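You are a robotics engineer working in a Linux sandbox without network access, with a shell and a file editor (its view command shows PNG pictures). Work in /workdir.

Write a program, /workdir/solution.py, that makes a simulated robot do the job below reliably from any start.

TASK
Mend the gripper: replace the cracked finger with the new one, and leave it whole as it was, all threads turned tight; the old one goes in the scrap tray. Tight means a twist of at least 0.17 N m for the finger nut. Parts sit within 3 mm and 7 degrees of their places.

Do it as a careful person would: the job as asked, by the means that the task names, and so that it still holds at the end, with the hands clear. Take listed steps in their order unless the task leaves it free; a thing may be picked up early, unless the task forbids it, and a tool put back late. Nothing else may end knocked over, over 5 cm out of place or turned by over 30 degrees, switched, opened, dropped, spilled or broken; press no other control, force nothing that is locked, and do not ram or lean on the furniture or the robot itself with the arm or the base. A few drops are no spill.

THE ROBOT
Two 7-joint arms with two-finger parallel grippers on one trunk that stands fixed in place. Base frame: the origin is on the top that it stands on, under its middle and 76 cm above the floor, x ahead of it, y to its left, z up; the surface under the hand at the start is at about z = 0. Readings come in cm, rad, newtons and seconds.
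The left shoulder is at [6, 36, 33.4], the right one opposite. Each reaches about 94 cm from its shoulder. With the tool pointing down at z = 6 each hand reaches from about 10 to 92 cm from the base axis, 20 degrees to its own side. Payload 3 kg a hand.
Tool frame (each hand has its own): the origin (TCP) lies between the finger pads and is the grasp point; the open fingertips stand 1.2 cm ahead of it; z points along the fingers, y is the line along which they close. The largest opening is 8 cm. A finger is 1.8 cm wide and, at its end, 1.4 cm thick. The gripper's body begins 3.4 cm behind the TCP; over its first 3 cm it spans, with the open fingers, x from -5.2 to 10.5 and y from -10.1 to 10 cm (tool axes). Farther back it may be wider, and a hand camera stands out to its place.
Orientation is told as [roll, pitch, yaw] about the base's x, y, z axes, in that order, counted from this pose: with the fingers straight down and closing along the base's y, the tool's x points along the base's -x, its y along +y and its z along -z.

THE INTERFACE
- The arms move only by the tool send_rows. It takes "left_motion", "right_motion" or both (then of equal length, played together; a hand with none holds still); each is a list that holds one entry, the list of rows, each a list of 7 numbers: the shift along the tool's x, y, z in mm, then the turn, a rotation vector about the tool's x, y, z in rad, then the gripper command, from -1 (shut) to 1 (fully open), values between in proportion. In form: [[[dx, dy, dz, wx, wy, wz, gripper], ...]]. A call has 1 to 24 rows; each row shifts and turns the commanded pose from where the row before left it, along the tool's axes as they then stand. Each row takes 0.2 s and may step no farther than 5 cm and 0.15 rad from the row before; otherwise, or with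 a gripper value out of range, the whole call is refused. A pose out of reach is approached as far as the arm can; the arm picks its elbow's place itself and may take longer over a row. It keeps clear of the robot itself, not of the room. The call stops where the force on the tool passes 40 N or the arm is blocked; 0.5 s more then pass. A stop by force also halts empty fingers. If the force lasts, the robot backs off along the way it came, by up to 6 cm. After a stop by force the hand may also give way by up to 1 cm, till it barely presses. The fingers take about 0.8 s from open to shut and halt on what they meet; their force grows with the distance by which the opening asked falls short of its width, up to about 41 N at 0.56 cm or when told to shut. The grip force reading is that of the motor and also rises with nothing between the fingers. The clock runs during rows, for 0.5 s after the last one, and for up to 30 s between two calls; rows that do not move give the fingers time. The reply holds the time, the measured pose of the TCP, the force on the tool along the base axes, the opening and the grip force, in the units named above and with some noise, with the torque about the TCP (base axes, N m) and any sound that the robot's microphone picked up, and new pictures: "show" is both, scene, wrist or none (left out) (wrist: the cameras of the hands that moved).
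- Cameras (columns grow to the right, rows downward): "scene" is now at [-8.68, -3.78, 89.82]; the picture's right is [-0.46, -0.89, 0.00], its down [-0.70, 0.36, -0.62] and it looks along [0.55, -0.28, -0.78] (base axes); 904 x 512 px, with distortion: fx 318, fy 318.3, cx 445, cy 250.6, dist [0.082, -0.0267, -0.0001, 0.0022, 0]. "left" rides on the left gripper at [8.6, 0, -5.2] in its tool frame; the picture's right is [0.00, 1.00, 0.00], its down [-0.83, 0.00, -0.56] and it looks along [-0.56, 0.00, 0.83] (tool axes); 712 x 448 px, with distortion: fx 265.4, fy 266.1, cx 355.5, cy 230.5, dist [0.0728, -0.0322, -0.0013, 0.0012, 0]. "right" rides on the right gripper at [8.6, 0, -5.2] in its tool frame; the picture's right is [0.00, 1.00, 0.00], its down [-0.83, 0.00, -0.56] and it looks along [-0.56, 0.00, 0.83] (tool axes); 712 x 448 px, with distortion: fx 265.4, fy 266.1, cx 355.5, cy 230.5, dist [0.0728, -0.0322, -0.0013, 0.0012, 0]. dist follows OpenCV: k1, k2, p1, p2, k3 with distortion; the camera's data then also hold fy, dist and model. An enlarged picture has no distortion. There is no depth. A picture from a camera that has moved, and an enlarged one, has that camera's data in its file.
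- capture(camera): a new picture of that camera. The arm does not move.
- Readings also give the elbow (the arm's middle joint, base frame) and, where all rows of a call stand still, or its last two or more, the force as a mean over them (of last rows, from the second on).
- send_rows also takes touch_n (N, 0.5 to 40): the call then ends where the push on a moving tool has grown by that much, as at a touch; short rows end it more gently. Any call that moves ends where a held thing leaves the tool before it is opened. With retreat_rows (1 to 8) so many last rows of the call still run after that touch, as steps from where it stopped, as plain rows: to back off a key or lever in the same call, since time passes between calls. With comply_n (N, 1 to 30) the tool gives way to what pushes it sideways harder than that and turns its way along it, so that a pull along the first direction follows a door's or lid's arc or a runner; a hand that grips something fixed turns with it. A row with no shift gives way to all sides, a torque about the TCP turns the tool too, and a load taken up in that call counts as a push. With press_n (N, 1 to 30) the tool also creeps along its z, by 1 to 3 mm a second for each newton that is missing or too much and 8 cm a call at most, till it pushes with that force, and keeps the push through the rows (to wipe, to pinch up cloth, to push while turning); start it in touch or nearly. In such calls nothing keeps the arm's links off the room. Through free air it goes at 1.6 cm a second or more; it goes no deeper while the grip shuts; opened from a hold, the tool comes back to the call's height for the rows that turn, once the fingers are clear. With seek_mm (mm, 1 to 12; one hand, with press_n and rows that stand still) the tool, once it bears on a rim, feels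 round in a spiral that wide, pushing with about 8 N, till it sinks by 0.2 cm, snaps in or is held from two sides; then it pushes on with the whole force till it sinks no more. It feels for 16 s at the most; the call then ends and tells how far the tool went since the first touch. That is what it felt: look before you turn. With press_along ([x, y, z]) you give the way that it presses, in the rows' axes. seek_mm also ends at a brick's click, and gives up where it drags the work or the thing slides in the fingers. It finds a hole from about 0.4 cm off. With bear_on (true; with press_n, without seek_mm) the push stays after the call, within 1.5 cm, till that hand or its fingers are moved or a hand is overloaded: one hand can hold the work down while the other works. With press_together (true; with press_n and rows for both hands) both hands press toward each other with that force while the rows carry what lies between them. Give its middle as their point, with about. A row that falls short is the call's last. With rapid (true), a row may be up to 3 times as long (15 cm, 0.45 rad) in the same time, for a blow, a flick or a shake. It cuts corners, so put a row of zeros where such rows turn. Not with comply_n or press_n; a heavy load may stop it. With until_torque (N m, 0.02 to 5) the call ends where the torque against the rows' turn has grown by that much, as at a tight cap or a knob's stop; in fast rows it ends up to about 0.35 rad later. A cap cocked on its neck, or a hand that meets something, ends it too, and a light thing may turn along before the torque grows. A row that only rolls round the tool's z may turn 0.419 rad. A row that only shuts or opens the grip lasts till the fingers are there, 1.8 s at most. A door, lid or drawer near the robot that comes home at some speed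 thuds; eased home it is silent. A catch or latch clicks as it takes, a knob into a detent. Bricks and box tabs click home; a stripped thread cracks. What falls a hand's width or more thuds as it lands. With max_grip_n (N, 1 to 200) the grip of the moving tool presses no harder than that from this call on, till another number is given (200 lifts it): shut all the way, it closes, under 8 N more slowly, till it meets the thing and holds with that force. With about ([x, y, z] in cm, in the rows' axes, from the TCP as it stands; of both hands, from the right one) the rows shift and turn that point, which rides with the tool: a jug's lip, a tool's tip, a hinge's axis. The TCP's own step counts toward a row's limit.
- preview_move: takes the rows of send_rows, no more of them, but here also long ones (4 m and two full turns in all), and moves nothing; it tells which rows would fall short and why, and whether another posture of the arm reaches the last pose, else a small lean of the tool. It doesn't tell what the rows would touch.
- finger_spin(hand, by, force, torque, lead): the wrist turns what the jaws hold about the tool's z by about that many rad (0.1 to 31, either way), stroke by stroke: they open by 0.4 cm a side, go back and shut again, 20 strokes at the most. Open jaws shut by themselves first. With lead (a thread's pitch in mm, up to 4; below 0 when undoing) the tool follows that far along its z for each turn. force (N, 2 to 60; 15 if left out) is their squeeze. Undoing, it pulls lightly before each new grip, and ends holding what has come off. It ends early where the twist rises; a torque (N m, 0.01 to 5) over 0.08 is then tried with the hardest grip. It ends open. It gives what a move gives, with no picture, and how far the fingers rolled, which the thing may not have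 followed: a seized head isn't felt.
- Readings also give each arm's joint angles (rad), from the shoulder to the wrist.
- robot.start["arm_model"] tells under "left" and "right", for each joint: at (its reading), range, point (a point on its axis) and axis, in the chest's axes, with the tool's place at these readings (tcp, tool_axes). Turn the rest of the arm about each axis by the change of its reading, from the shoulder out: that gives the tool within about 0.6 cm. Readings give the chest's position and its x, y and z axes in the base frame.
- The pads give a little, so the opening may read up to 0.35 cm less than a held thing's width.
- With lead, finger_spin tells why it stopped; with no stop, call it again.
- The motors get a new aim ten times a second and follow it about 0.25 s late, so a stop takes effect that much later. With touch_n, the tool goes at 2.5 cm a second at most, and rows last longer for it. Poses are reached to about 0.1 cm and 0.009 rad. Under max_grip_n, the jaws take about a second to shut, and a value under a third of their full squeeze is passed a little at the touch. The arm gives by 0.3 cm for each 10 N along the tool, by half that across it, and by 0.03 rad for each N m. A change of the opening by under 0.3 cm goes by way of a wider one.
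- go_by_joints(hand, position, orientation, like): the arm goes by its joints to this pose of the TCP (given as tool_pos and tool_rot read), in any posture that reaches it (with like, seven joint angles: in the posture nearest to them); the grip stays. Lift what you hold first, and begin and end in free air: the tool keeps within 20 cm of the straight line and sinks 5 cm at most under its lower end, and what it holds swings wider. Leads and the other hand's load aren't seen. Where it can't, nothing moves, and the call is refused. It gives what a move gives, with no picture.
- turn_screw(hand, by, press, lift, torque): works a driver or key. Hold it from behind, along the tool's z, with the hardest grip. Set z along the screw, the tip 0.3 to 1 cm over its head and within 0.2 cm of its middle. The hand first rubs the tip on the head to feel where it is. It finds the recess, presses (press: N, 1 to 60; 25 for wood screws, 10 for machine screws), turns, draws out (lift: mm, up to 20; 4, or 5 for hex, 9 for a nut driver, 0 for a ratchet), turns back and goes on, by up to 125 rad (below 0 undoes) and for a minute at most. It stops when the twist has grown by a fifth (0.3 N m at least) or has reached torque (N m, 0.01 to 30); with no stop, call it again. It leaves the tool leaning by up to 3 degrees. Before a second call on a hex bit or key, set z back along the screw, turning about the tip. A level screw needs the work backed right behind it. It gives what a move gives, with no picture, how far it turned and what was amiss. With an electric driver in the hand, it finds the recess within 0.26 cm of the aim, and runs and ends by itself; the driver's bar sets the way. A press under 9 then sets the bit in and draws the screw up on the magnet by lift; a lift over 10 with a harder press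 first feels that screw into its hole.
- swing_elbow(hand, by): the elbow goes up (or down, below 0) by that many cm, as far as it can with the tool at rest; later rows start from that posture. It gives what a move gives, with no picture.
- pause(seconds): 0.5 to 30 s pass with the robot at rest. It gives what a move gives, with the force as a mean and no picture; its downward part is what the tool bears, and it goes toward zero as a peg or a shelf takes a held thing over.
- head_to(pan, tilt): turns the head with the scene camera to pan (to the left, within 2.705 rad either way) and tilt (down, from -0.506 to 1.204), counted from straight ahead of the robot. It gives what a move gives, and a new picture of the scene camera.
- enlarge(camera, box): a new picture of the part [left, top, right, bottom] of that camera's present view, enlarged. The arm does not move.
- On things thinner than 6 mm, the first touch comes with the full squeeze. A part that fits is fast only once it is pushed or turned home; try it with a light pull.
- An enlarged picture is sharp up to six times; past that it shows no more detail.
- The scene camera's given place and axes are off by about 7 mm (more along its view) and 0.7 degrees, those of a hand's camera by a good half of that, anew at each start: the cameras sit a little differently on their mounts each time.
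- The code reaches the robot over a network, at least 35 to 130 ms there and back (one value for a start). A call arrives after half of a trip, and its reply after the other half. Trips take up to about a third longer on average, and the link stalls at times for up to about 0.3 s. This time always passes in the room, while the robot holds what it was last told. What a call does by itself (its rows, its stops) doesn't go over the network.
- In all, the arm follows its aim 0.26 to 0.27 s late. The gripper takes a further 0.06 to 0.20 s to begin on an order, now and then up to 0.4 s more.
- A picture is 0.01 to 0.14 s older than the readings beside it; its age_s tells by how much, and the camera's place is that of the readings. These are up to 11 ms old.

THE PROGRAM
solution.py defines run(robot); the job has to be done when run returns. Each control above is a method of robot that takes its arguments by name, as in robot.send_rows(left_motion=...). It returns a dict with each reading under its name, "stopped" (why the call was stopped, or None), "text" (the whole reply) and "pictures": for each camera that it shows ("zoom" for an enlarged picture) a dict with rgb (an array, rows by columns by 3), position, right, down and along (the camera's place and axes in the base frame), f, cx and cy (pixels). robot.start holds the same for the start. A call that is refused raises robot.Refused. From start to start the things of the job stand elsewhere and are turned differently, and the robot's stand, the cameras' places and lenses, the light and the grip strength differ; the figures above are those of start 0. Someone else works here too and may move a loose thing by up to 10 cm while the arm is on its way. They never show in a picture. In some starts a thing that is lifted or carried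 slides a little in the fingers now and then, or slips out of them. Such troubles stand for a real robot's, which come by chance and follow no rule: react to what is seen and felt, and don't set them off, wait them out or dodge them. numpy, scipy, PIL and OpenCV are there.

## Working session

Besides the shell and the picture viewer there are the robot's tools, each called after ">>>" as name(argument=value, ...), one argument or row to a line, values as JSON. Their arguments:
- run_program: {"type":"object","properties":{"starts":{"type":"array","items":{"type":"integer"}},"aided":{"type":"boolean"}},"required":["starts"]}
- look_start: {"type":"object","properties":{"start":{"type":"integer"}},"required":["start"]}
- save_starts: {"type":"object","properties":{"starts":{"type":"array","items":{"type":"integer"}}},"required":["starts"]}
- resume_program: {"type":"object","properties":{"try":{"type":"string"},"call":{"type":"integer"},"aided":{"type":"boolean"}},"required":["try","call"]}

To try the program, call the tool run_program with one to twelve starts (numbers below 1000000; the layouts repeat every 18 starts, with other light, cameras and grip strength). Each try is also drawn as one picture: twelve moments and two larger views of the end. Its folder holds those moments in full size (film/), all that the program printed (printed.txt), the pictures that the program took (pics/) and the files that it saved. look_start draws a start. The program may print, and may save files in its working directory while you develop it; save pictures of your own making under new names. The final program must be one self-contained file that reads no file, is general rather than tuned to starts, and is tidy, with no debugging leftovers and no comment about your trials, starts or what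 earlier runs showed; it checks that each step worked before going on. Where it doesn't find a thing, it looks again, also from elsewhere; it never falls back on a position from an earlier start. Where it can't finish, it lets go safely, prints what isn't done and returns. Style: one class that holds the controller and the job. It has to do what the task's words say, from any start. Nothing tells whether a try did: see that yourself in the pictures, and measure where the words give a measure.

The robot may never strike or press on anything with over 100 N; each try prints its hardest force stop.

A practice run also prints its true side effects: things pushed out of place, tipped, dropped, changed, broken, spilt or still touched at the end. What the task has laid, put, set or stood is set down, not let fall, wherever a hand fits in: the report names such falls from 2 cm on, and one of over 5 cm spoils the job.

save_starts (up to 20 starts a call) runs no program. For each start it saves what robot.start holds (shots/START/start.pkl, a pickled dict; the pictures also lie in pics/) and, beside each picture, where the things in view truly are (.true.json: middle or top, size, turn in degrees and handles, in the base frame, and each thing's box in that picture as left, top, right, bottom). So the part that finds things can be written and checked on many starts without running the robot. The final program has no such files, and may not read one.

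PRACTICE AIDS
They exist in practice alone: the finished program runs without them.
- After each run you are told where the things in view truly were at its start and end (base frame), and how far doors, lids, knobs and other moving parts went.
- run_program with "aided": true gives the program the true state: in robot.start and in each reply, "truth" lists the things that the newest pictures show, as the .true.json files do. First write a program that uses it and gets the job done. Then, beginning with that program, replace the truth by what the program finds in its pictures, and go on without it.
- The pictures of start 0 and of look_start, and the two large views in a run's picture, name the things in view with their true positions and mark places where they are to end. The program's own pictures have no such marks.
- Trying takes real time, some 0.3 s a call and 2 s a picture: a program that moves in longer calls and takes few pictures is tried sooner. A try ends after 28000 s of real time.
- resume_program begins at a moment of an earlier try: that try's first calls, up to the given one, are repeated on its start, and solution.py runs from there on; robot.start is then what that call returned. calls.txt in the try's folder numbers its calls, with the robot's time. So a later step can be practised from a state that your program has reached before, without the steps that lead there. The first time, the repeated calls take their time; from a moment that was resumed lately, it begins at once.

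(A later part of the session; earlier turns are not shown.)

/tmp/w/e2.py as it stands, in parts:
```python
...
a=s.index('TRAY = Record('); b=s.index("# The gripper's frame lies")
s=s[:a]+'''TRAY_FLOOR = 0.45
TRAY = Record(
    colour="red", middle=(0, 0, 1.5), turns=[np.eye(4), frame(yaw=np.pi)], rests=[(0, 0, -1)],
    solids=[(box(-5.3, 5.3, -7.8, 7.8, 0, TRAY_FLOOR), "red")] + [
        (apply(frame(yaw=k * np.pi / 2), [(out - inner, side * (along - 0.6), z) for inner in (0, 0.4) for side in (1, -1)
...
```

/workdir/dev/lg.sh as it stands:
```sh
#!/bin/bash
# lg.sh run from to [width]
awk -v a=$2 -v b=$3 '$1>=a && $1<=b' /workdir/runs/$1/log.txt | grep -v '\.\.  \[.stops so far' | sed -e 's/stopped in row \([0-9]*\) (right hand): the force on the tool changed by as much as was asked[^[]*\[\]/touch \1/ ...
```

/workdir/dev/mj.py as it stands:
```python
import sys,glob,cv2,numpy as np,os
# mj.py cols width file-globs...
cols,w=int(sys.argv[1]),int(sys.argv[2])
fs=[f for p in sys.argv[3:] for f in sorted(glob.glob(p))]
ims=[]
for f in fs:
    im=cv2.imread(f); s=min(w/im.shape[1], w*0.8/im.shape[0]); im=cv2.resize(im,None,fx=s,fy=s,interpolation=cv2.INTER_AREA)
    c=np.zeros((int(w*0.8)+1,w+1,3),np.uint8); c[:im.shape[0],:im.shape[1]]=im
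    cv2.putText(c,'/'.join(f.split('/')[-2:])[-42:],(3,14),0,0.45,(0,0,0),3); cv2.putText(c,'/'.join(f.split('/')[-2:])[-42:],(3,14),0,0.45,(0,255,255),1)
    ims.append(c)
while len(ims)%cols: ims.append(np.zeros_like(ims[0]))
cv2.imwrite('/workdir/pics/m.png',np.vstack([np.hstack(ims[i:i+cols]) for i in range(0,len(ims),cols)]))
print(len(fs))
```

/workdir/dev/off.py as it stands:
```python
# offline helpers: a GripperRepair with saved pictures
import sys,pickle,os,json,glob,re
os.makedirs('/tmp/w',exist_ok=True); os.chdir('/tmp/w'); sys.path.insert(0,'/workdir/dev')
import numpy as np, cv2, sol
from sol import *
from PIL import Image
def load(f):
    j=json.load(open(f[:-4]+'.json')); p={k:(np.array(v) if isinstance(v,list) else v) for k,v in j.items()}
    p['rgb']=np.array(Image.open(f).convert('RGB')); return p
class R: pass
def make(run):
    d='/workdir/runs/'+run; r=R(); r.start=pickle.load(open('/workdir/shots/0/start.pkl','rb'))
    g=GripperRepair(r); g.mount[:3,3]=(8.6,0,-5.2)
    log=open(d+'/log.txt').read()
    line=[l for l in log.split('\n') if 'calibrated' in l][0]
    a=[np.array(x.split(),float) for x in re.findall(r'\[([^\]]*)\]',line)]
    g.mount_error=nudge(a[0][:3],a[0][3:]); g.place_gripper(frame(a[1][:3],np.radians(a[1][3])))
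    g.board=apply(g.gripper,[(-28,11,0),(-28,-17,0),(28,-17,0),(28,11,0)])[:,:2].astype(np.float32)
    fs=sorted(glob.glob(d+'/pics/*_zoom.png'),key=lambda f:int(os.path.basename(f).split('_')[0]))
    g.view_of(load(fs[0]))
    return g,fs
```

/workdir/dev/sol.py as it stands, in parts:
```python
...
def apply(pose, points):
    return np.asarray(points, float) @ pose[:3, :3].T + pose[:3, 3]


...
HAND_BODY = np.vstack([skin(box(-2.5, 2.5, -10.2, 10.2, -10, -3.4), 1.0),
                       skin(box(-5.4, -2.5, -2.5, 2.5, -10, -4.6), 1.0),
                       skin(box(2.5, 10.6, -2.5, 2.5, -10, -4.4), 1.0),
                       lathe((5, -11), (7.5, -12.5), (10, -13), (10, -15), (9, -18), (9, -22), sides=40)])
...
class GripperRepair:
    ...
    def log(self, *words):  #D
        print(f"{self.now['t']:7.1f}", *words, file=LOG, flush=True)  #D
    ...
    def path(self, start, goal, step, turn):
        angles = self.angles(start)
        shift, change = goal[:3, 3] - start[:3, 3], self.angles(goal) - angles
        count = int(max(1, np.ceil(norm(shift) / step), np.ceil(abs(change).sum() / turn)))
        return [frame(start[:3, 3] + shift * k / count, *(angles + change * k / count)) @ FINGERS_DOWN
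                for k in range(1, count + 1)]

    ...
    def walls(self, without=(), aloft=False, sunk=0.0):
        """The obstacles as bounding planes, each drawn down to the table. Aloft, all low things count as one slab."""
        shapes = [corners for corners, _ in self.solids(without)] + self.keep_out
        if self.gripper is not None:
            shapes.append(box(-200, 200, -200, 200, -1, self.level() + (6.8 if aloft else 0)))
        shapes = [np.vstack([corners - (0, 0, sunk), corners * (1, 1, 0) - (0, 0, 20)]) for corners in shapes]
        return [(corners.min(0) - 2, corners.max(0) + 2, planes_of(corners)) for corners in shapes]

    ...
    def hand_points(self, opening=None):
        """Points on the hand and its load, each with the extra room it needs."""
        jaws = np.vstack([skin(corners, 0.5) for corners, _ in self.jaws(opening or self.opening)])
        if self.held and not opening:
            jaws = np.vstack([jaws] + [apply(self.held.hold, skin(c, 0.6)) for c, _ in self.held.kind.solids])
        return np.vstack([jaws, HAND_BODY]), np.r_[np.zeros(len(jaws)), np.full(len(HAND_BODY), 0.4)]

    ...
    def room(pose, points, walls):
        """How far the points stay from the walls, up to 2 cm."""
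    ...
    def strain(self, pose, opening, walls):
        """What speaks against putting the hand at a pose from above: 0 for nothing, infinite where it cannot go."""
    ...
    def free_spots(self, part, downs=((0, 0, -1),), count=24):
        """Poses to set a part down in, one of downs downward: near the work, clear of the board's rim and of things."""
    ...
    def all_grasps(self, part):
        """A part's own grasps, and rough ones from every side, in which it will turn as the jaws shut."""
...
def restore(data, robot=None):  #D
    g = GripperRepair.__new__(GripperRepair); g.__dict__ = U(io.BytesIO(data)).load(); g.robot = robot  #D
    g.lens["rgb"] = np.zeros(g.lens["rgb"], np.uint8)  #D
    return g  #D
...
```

```bash
cd /workdir && cat > /tmp/w/cases.py <<'EOF'
import sys,time; sys.path.insert(0,'/workdir/dev')
from off import *
GripperRepair.log=lambda self,*a: None
CASES={'105':('023_start105',541.1,'new'),'108':('023_start108',622.8,'old'),'109':('023_start109',538.9,'new'),'110':('023_start110',642.4,'bar'),'7':('023_start7',547.9,'new'),'12':('021_start12',605.4,'bar')}
def case(k):
    run,t,name=CASES[k]
    g=restore(open(f'/workdir/runs/{run}/state{t:07.1f}.pkl','rb').read())
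    return g,getattr(g,name)
EOF
cat > /tmp/w/t7.py <<'EOF'
from cases import *
from collections import Counter
for k in CASES:
    g,part=case(k); walls=g.walls(); c=Counter(); ok=[]
    for gr in g.all_grasps(part):
        pose=part.pose@gr.pose
        lean=np.arccos(np.clip(-pose[2,2],-1,1))
        if lean>1.2: c['lean']+=1; continue
        pts=g.hand_points(gr.opening); n=len(pts[0])-len(HAND_BODY)
        if g.room(pose,(pts[0][:n],pts[1][:n]),walls)<0.08: c['jaws']+=1; continue
        if g.room(pose,(pts[0][n:],pts[1][n:]),walls)<0.08: c['body']+=1; continue
        if g.strain(pose,gr.opening,walls)==np.inf: c['arm']+=1; continue
        c['ok']+=1
    print(k,part.name,apply(inv(g.gripper),apply(part.pose,part.kind.middle)).round(1),dict(c),'spots',len(g.free_spots(part))//8)
EOF
cd /tmp/w && python3 t7.py; cd /workdir; for s in 105 108 109 110 7; do ls runs/023_start$s/d*refine*.jpg | tail -3 | head -1; done > /tmp/w/l.txt; python3 dev/mj.py 3 420 $(cat /tmp/w/l.txt)
```

```text
105 new finger [-2.1 -8.  -5.5] {'lean': 48, 'jaws': 16} spots 0
108 cracked finger [-21.1  -6.   -5. ] {'lean': 48, 'jaws': 16} spots 0
109 new finger [13.4 -1.3 -5.9] {'jaws': 48, 'lean': 16} spots 0
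110 clamp bar [10.6 -4.4 -7.5] {'jaws': 296, 'body': 116} spots 24
7 new finger [17.6  2.6 -6.1] {'lean': 60, 'jaws': 32} spots 3
12 clamp bar [12.9  3.2 -8.1] {'jaws': 370, 'body': 41, 'ok': 1} spots 24
5
```

View /workdir/pics/m.png

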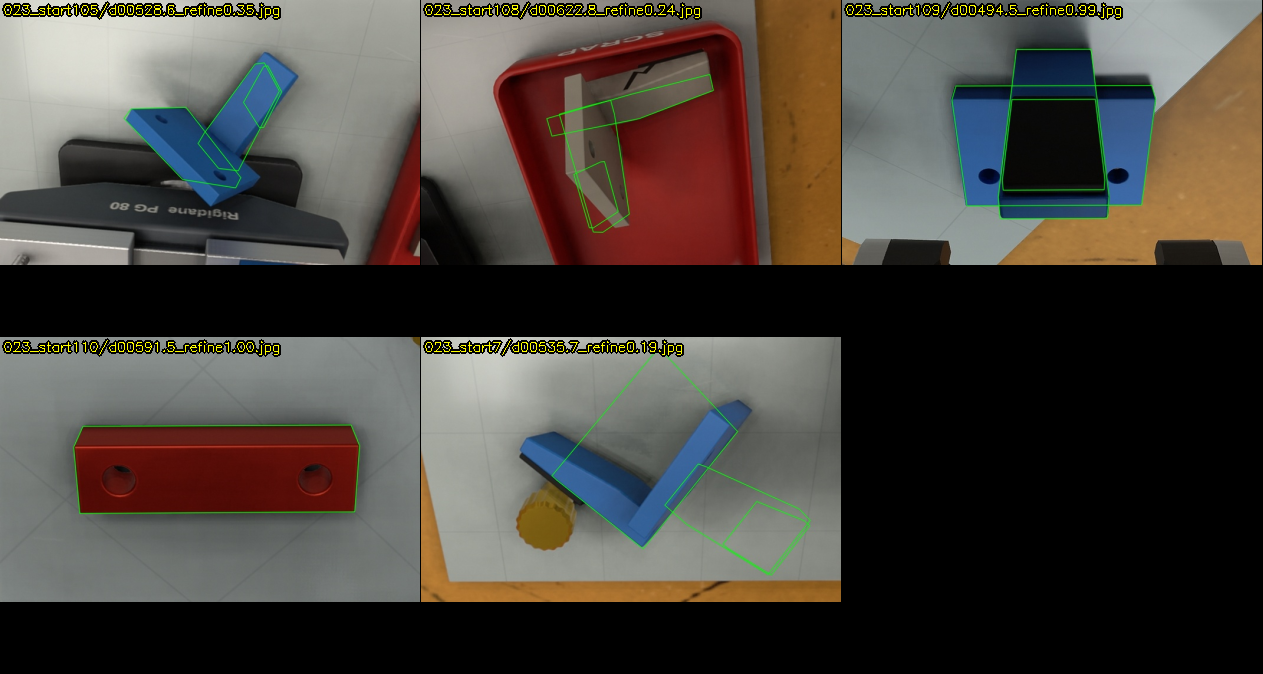

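```bash
cd /workdir && dev/lg.sh 023_start102 672 870 170 | grep -v "shows\|search\|guesses\|TRUE finger nut.*, [0-3])$" | awk '!/refine/ || /support 0.[6-9]/' | head -64
```

```text
 674.9 inspect 1 [0.007 0.01 0.01 0. ] support 0.88 [ 0.01 0.01 0.01 0. 0.06 -0.08 0. 0. ]
 674.9 plan finger nut 1.29 grasp [ -0.13 0. 2.98 0. -17.19 0. ] 2.3 tool [ 63.7 -16.1 3.9 -172.84 -16.83 0.17]
 679.2 refine finger nut [ 63.64 -16.15 0.9 -178.51 0.18 0.16] mid [ 63.64 -16.14 2.7 ] tilt 0 moved [ 0.07 -0.03 -0.02 -0. 0. -0.1 ] support 0.87
 685.6 approach 3 [ 0.04 0.05 -0.01] q3 -0.072
 686.6 shut finger nut 2.31 21.8 [-0.3, -0.5, -0.1]
 690.1 hold finger nut [ 0.04 -0.06 0.05 -0.03 -1.64 0.13] support 0.51 w 2.31
 690.1 hold finger nut [-0.85 -0.06 0.82 -0.07 8.59 0.58] support 0.61 w 2.31
 690.1 carry finger nut goal [ 58.99 -22.38 12.29 -179.24 0. 0. ] tool [ 60.24 -22.42 15.64 -179.41 -25.78 0.65]
 691.7 TRUE finger nut (59.9, -22.6, 17.3, -42.0, 9)
 693.1 TRUE finger nut (59.9, -22.5, 16.0, -42.0, 9)
 695.1 TRUE finger nut (59.9, -22.4, 15.3, -42.0, 9)
 698.1 approach 5 [-0.01 -0.04 -0.01] q3 -0.106
 700.2 TRUE finger nut (59.9, -22.4, 14.4, -42.0, 9)
 700.2 .. touch 8 [0.5, -0.1, -0.1]
 700.2 slide_on finger nut [0. 0.] left 0.11 of 0.5 [0.5, -0.1, -0.1] [-0.02 0.02]
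 701.2 TRUE finger nut (73.2, -24.6, 2.0, -117.0, 78)
 701.2 .. ['heard: thud'] [0.6, 0.0, 0.2]
 711.4 inspect 1 [0.025 0.005 0.014 0.007] support 0.69 [-0.01 0. 0.01 -0. 0.04 -0.08 -0. -0. 0. 0. 0. 0. ]
 711.4 fresh finger nut [ 0. -0. 0.7 -0. 0. 0. ] 0.0
 711.4 TROUBLE put on the finger nut the finger nut is not on its studs
 711.4 STEP put on the finger nut
 734.0 refine finger nut [ 74.58 -25.2 1.56 159.85 76.37 4.99] mid [ 73. -24.45 1.98] tilt 76 moved [ 0.02 -0. 0. 0. 0.05 0.02] support 0.98
 734.0 refine finger nut [ 74.58 -25.19 1.56 96.52 64.92 -55.82] mid [ 72.99 -24.45 1.99] tilt 76 moved [ 0.01 -0. 0. 0.04 0.03 0.05] support 0.97
 734.0 refine finger nut [ 74.57 -25.19 1.55 49.87 -44.55 -69.06] mid [ 72.99 -24.45 2.01] tilt 75 moved [-0.04 0.08 -0.2 -0.29 -0.28 -0.04] support 0.97
 734.0 confirm finger nut 0.96
 734.0 FOUND finger nut loose [ 73. -24.45 1.98] [ 74.58 -25.2 1.56 159.85 76.37 4.99]
 746.1 inspect 1 [-0.036 -0.009 -0.012 -0.007] support 0.88 [ 0.02 0.01 -0.01 0. 0.06 -0.08 -0. 0. ]
 746.1 plan finger nut 3.57 grasp [ -0.32 0. 2.86 0. -45.84 0. ] 2.3 tool [65.76 -6.43 2.56 45.53 30.57 1.37]
 746.1 plan finger nut 2.76 grasp [ -0.24 0. 2.93 0. -31.51 0. ] 2.3 tool [65.09 -6.05 2.49 91.01 44.89 1.66]
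 746.1 plan finger nut 3.39 grasp [ -0.32 0. 2.86 0. -45.84 0. ] 2.3 tool [ 64.41 -6.41 2.56 135.53 30.57 1.37]
 746.1 plan finger nut 3.53 grasp [ 0.39 0. 2.77 0. 60.16 0. ] 2.3 tool [ 64.22 -7.09 2.6 0.18 -16.25 -1.22]
 746.1 plan finger nut 3.57 grasp [ 0.39 0. 2.77 0. 60.16 0. ] 2.3 tool [ 65.06 -7.96 2.6 90.18 -16.25 -1.22]
 746.1 plan finger nut 3.94 grasp [ -0.32 0. 2.86 0. -45.84 0. ] 2.3 tool [ 65.74 -7.79 2.56 -44.47 30.57 1.37]
 746.1 plan finger nut 3.13 grasp [ 0.39 0. 2.77 0. 60.16 0. ] 2.3 tool [ 65.93 -7.12 2.6 -179.82 -16.25 -1.22]
 746.1 plan finger nut 3.68 grasp [ -0.32 0. 2.86 0. -45.84 0. ] 2.3 tool [67.19 -7.83 2.56 45.53 30.57 1.37]
 746.1 plan finger nut 2.76 grasp [ -0.24 0. 2.93 0. -31.51 0. ] 2.3 tool [66.52 -7.45 2.49 91.01 44.89 1.66]
 746.1 plan finger nut 3.2 grasp [ -0.32 0. 2.86 0. -45.84 0. ] 2.3 tool [ 65.84 -7.81 2.56 135.53 30.57 1.37]
 746.1 plan finger nut 3.53 grasp [ 0.39 0. 2.77 0. 60.16 0. ] 2.3 tool [ 65.65 -8.48 2.6 0.18 -16.25 -1.22]
 746.1 plan finger nut 3.33 grasp [ 0.39 0. 2.77 0. 60.16 0. ] 2.3 tool [ 66.49 -9.35 2.6 90.18 -16.25 -1.22]
 746.1 plan finger nut 3.65 grasp [ 0.39 0. 2.77 0. 60.16 0. ] 2.3 tool [ 67.1 -9.11 2.6 135.18 -16.25 -1.22]
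 746.1 plan finger nut 3.37 grasp [ 0.39 0. 2.77 0. 60.16 0. ] 2.3 tool [ 67.36 -8.51 2.6 -179.82 -16.25 -1.22]
 746.1 plan finger nut 1.73 grasp [ -0.58 0.01 1.94 -160.26 75.5 20.34] None tool [ 73. -24.45 2.58 -20.15 0. 0. ]
 783.8 refine finger nut [ 74.62 -25.2 1.62 159.56 76.56 5.08] mid [ 73.04 -24.44 2.04] tilt 77 moved [ 0.05 0. 0.05 -0. -0. -0.01] support 0.93
 790.4 approach 3 [-0.05 -0.07 -0.01] q3 -0.648
 791.4 shut finger nut 2.24 21.9 [-1.1, 0.2, 0.4]
 794.5 TRUE finger nut (65.2, -7.2, 10.3, -131.0, 78)
 795.5 hold finger nut [ 0.14 -0.02 -0.01 -0.07 -0.32 -0. ] support 0.43 w 2.24
 795.5 hold finger nut [-0.35 -0.01 0.47 -0.09 -4.58 0.02] support 0.47 w 2.24
 795.5 carry finger nut goal [ 66.3 -8.35 1.57 139.69 76.37 4.99] tool [ 64.84 -6.89 3.09 -40.39 4.58 0.01]
 796.9 TRUE finger nut (65.0, -7.0, 10.5, -132.0, 73)
 800.4 TRUE finger nut (65.0, -7.0, 3.1, -132.0, 74)
 803.4 TRUE finger nut (65.0, -7.0, 2.1, -132.0, 74)
 803.4 .. touch 12 [0.4, -0.5, -0.3]
 803.4 set down finger nut -0.33 [0.4, -0.5, -0.3]
 804.9 TRUE finger nut (64.8, -6.9, 2.1, -129.0, 90)
 807.3 plan finger nut 1.95 grasp [ 0.39 0. 2.77 0. 60.16 0. ] 2.3 tool [ 64.11 -6.28 2.62 -38.78 -16.04 -1.13]
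 810.6 refine finger nut [ 65.89 -7.77 1.57 -34.76 -76.19 -4.53] mid [64.54 -6.66 2. ] tilt 76 moved [-0.23 0.16 -0.01 -0. -0. -0. ] support 0.7
 818.6 approach 4 [-0.02 0.02 0.01] q3 -0.771
 819.8 shut finger nut 2.27 21.8 [0.0, -0.1, 0.3]
 824.1 TRUE finger nut (59.1, -22.4, 17.0, -146.0, 14)
 825.1 hold finger nut [-0.07 0.03 0.24 0.02 -1.48 -0.02] support 0.51 w 2.27
 825.1 hold finger nut [-0.31 0.04 0.45 -0.01 2.41 -0.03] support 0.7 w 2.27
 825.1 carry finger nut goal [ 58.98 -22.39 12.29 -44.24 0. 0. ] tool [ 59.39 -22.84 15.57 -44.25 57.75 -0.04]
 826.9 TRUE finger nut (59.2, -22.7, 17.3, -146.0, 16)
```

```bash
cd /workdir && dev/lg.sh 023_start106 235 450 150 | grep -v "shows\|search\|guesses" | head -48
```

```text
 249.2 inspect 1 [-0.014 0.034 -0.021 -0.001] support 0.82 [ 0.02 -0.01 0. 0. 0. -0.07 -0.01 0. -0. 0. 0. -0. ]
 249.2 fresh finger nut [-0. 0. -0. -0. 0. 0.] 0.63
 258.3 approach 5 [0.03 0.12 0.05] q3 -0.283
 262.5 stroke 0 [-0.15 0.01 0.03] [-3.6, 3.0, -0.2] [-0.03, -0.11, 0.03] 2.29
 272.3 stroke 1 [-0.13 -0.01 0.11] [-3.0, 0.9, 0.3] [0.04, -0.06, 0.04] 2.29
 281.3 stroke 2 [-0.11 0.01 0.07] [-1.8, 1.0, -1.9] [0.02, -0.03, 0.02] 2.28
 290.7 stroke 3 [-0.1 0.02 0.02] [-2.2, 0.2, -0.4] [0.0, 0.0, 0.01] 2.29
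 300.1 TRUE finger nut (55.8, -19.3, 13.7, 17.0, 0)
 300.1 stroke 4 [-0.05 0.04 0.01] [-2.7, 1.1, -1.6] [0.03, -0.03, 0.0] 2.27
 308.5 stroke 5 [-0.09 0.03 0.11] [-3.2, 1.7, 0.6] [0.02, 0.02, -0.02] 2.31
 317.6 stroke 6 [-0.09 0.02 0.01] [-3.1, 0.2, -1.0] [0.1, 0.08, 0.02] 2.33
 326.1 stroke 7 [-0.1 0.04 0.08] [-2.6, -0.1, 1.5] [-0.03, -0.02, 0.0] 2.29
 335.1 stroke 8 [-0.07 0.04 0.08] [-5.0, 1.3, 1.1] [0.0, -0.04, 0.02] 2.31
 336.2 .. touch 2 [-4.1, 1.4, 0.8]
 344.7 TRUE finger nut (55.8, -19.4, 14.1, -9.0, 1)
 344.7 stroke 9 [0.06 0.06 0.05] [-2.6, 1.5, 1.1] [0.07, 0.12, 0.01] 2.26
 345.9 .. touch 3 [-0.4, 1.0, -0.6]
 355.7 TRUE clamp bar (57.2, -20.9, 11.1, 47.0, 0)
 355.7 stroke 10 [-0.07 0.29 0.32] [0.5, 8.6, 1.1] [0.11, 0.05, -0.23] 2.3
 356.8 .. touch 3 [-0.8, 1.0, -0.3]
 366.2 TRUE finger nut (55.5, -19.1, 14.1, -7.0, 0)
 366.2 TRUE cracked finger (55.9, -22.1, 12.9, 47.0, 0)
 366.2 stroke 11 [-0.1 0.41 0.21] [-1.3, 9.4, -0.4] [0.12, -0.04, -0.25] 2.29
 367.2 .. touch 2 [0.4, -0.6, -0.2]
 376.4 TRUE finger nut (55.6, -19.1, 14.1, -82.0, 7)
 376.4 stroke 12 [-0.22 0.32 0.13] [-7.3, 3.3, -0.8] [0.14, 0.16, 0.02] 2.3
 377.5 .. touch 3 [-3.4, 1.7, -0.3]
 387.1 stroke 13 [-0.28 0.28 0.14] [-7.1, 5.3, 1.3] [0.17, 0.12, 0.01] 2.29
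 388.1 .. touch 3 [-1.7, 0.9, -0.8]
 397.6 TRUE finger nut (55.6, -19.1, 14.1, 117.0, 3)
 397.6 stroke 14 [-0.24 0.23 0.14] [-7.6, -0.5, 2.6] [-0.01, 0.11, -0.03] 2.31
 398.9 .. touch 3 [-1.3, 1.8, -0.1]
 408.3 TRUE clamp bar (57.0, -20.6, 11.1, 48.0, 0)
 408.3 stroke 15 [-0.04 0.63 0.31] [0.7, 12.2, 1.0] [0.06, 0.01, -0.2] 2.28
 409.4 .. touch 2 [2.7, 2.3, -1.3]
 414.8 TROUBLE take off the finger nut a nut does not come off
 414.8 STEP take off the finger nut
 438.2 inspect 1 [0.074 0.535 0.009 0.046] support 0.83 [-0.04 -0.08 -0. 0. -0.06 -0.07 0.01 0. 0.01 0.01 0.05 0. ]
 438.2 fresh finger nut [0.01 0.01 0.75 0. 0. 0. ] 0.73
 447.3 approach 5 [-0.06 -0.02 -0.03] q3 -0.553
```

```bash
cd /workdir && cat > /tmp/w/strokes.py <<'EOF'
import re,glob,sys,numpy as np
for d in sorted(sum([glob.glob(f'/workdir/runs/{p}_start*') for p in sys.argv[1:]],[])):
    out=[];cur=None
    for l in open(d+'/log.txt'):
        if 'stroke' in l and '[' in l and 'spin' not in l:
            k=int(l.split()[2]); a=re.findall(r'\[([^\]]*)\]',l)
            e=np.array(a[0].split(),float); f=np.array(a[1].split(','),float)
            if k==0: cur=[]; out.append(cur); cur.append('U' if l.split()[3].startswith('[') else 'D')
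            cur.append((np.hypot(*e[:2]),np.hypot(*f[:2])))
    print(d.split('/')[-1],' | '.join(f"{c[0]}{len(c)-1} e{np.mean([x[0] for x in c[1:]]):.2f} f{np.mean([x[1] for x in c[1:]]):.1f}/{max(x[1] for x in c[1:]):.0f}" for c in out))
EOF
python3 /tmp/w/strokes.py 021 023; grep -h "hold finger nut" runs/021_start*/log.txt | awk '{printf "%s ", $(NF-2)}'; echo; python3 dev/mj.py 4 320 runs/023_start102/d*hold.jpg runs/023_start108/d003*hold.jpg runs/021_start15/d007*hold.jpg
```

```text
021_start0 U10 e0.08 f3.2/7 | U10 e0.04 f2.5/5 | D11 e0.06 f2.3/4 | D11 e0.07 f2.7/7
021_start10 U10 e0.04 f1.2/3 | U10 e0.07 f2.2/5 | D11 e0.08 f3.2/5 | D11 e0.06 f1.9/3
021_start11 U10 e0.12 f5.2/11 | U10 e0.05 f2.7/5 | D11 e0.05 f3.3/5 | D11 e0.05 f2.5/6
021_start12 U10 e0.06 f2.8/5 | U10 e0.05 f2.2/5
021_start15 U10 e0.07 f3.2/6 | U10 e0.06 f1.8/5 | D11 e0.08 f3.2/5 | D11 e0.03 f2.3/4
021_start16 U10 e0.04 f2.2/5 | U10 e0.05 f1.8/5 | D11 e0.06 f2.0/4 | D11 e0.08 f1.7/5
021_start17 U10 e0.04 f1.9/6 | U10 e0.04 f1.3/5 | D11 e0.05 f3.2/6 | D11 e0.07 f2.6/5
021_start3 U10 e0.09 f3.1/7 | U10 e0.11 f4.4/6 | D11 e0.08 f3.3/6 | D11 e0.07 f3.3/6
021_start6 U10 e0.11 f4.3/6 | U10 e0.10 f4.4/7 | D11 e0.09 f3.6/7 | D11 e0.10 f3.7/6
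021_start7 U10 e0.05 f3.3/6 | U10 e0.05 f1.9/5 | D11 e0.05 f1.5/3 | D11 e0.08 f3.0/5
021_start8 U10 e0.04 f1.7/4 | U10 e0.06 f2.2/6 | D11 e0.08 f2.8/4 | D11 e0.10 f3.0/5
021_start9 U10 e0.05 f2.8/5 | U10 e0.09 f2.7/4 | D11 e0.10 f3.3/6 | D11 e0.10 f2.8/5
023_start100 U10 e0.10 f3.6/6 | U10 e0.06 f3.5/8
023_start101 U10 e0.10 f3.2/6 | U10 e0.11 f3.8/6 | D11 e0.03 f2.4/5 | D11 e0.05 f2.5/5
023_start102 U10 e0.08 f2.3/4 | U10 e0.07 f1.3/4
023_start103 U10 e0.09 f2.7/5 | U10 e0.09 f4.8/7 | D11 e0.03 f3.1/7 | D11 e0.05 f3.1/7
023_start104 U10 e0.04 f3.5/7 | U10 e0.04 f2.0/5 | D11 e0.05 f2.4/4 | D11 e0.06 f2.8/5
023_start105 U10 e0.04 f2.1/5 | U10 e0.06 f1.7/5
023_start106 U10 e0.05 f1.6/4 | U16 e0.22 f5.5/12 | U1 e0.07 f1.1/1 | D11 e0.04 f2.1/4 | D11 e0.05 f1.5/3
023_start107 U10 e0.09 f3.0/6 | U10 e0.04 f2.8/5 | D11 e0.09 f3.0/6 | D11 e0.10 f3.0/6
023_start108 U10 e0.06 f2.7/5 | U10 e0.04 f1.7/6
023_start109 U10 e0.05 f1.6/4 | U10 e0.06 f3.6/6
023_start110 U10 e0.07 f3.2/6 | U10 e0.13 f5.5/10
023_start7 U10 e0.07 f2.8/4 | U10 e0.04 f2.6/7
0.72 0.42 0.58 0.42 0.94 0.86 0.77 0.75 0.77 0.4 0.94 0.78 0.42 0.56 0.26 0.82 0.93 0.91 0.87 0.82 0.81 0.66 0.65 0.49 0.66 0.63 0.74 0.78 0.76 0.49 0.49 0.57 0.54 0.89 0.89 0.72 0.72 0.85 0.81 0.72 0.69 0.72 0.73 0.88 0.8 0.92 0.65 0.26 0.65 0.41 0.83 0.94 0.73 0.66 0.88 0.93 0.92 0.91 0.82 0.84 0.81 0.83 0.95 0.71 0.7 0.78 0.75 0.8 0.77 0.73 0.31 0.89 0.89 0.9 0.75 0.7 
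13
```

View /workdir/pics/m.png

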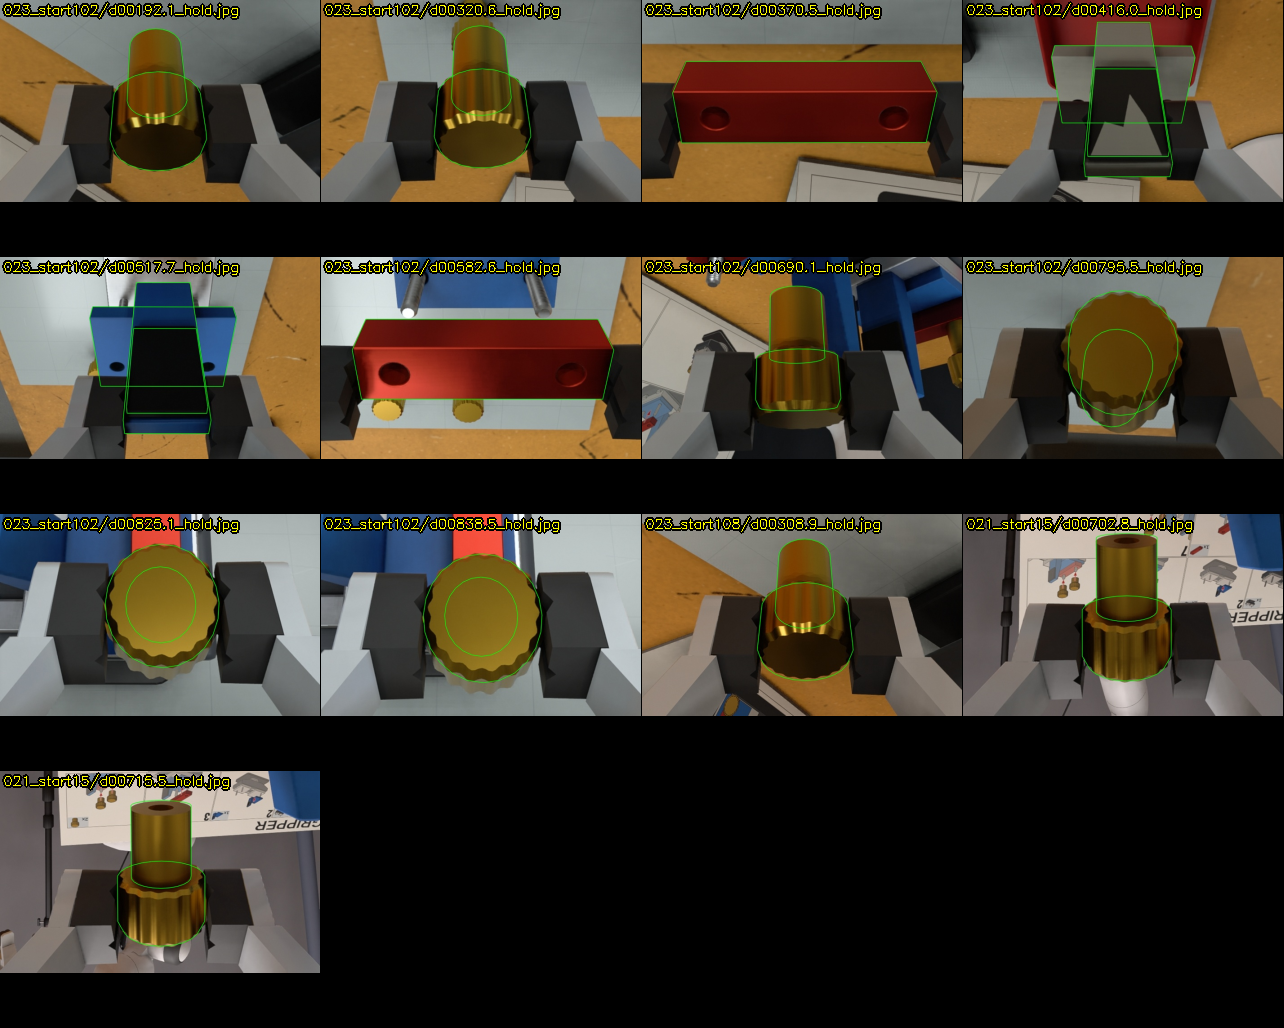

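```bash
cd /workdir && cat > /tmp/w/holds.py <<'EOF'
import re,glob,sys,numpy as np
n=0
for d in sorted(sum([glob.glob(f'/workdir/runs/{p}_start*') for p in sys.argv[1:]],[])):
    H={}
    L=open(d+'/log.txt').read().split('\n')
    for i,l in enumerate(L):
        m=re.match(r'\s*([\d.]+)\s+hold (.*?) \[([^\]]*)\] support ([\d.]+)',l)
        if m: H.setdefault(m[1],[]).append((m[2],np.array(m[3].split(),float),float(m[4]),i))
    for t,hs in H.items():
        n+=1
        b=hs[0] if len(hs)==1 or hs[1][2]<=hs[0][2]+0.03 else hs[1]
        if np.linalg.norm(b[1][:3])>0.3 or abs(b[1][4])>4:
            nxt=next((x for x in L[hs[-1][3]:] if 'slide_on' in x or 'set down' in x or 'TROUBLE' in x),'')
            print(d.split('/')[-1],t,b[0][-6:],' / '.join(f"{h[1][0]:.2f},{h[1][2]:.2f},{h[1][4]:.0f}d s{h[2]}" for h in hs),'->',re.sub(r'\s+',' ',re.sub(r'\[.*?\]','',nxt))[7:60])
print(n)
EOF
python3 /tmp/w/holds.py 018 021 023
```

```text
018_start1 374.9 mp bar -0.01,0.25,-6d s1.0 -> set down clamp bar 0.07 
018_start1 381.5 mp bar 0.01,0.24,-6d s0.95 -> set down clamp bar 0.07 
018_start4 545.6 mp bar 0.05,0.39,-6d s0.94 -> slide_on clamp bar left 0.01 of 2.4 
018_start9 363.0 mp bar 0.02,0.05,4d s0.99 -> set down clamp bar 1.11 
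021_start15 261.3 er nut -0.14,0.13,4d s0.66 / -0.15,0.13,4d s0.65 -> set down finger nut -0.06 
021_start15 296.9 er nut 0.09,0.20,-1d s0.49 / -0.47,0.78,-14d s0.66 -> set down finger nut -0.43 
021_start15 301.6 er nut -0.47,0.88,-19d s0.63 / -0.23,0.53,4d s0.74 -> set down finger nut -0.43 
021_start15 568.0 finger -0.07,0.64,-0d s0.96 -> slide_on new finger left -0.01 of 3.2 
021_start15 702.8 er nut -0.04,0.25,10d s0.49 / -1.03,0.86,33d s0.49 -> slide_on finger nut left 0.41 of 0.5 
021_start15 715.5 er nut -0.09,0.30,12d s0.57 / -1.05,0.85,22d s0.54 -> slide_on finger nut left 0.44 of 0.5 
021_start3 523.0 mp bar -0.00,0.20,-6d s0.94 -> slide_on clamp bar left 0.13 of 2.4 
023_start102 690.1 er nut 0.04,0.05,-2d s0.51 / -0.85,0.82,9d s0.61 -> slide_on finger nut left 0.11 of 0.5 
023_start102 795.5 er nut 0.14,-0.01,-0d s0.43 / -0.35,0.47,-5d s0.47 -> set down finger nut -0.33 
023_start102 825.1 er nut -0.07,0.24,-1d s0.51 / -0.31,0.45,2d s0.7 -> slide_on finger nut left 0.33 of 0.5 
023_start102 838.5 er nut -0.29,0.43,3d s0.72 / -0.59,0.80,-18d s0.49 -> slide_on finger nut left 0.37 of 0.5 
023_start104 704.3 mp bar 0.10,0.10,-4d s0.99 -> slide_on clamp bar left -0.01 of 2.4 
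023_start106 770.7 finger -0.21,0.24,-1d s1.0 -> slide_on new finger left -0.12 of 3.2 
023_start106 1212.5 er nut -0.05,0.27,-16d s0.72 / 0.01,0.36,-29d s0.72 ->  slide_on finger nut left 0.11 of 0.5 
023_start107 379.7 er nut 0.14,-0.14,22d s0.72 / 0.19,-0.11,13d s0.73 -> set down finger nut -0.03 
023_start107 383.5 er nut 0.08,-0.03,22d s0.86 -> set down finger nut -0.03 
023_start107 669.4 finger -0.25,-0.22,1d s0.64 / -0.27,-0.23,1d s0.61 -> set down cracked finger 0.09 
023_start107 834.2 mp bar -0.25,-0.06,11d s1.0 -> slide_on clamp bar left 0.09 of 2.4 
287
```

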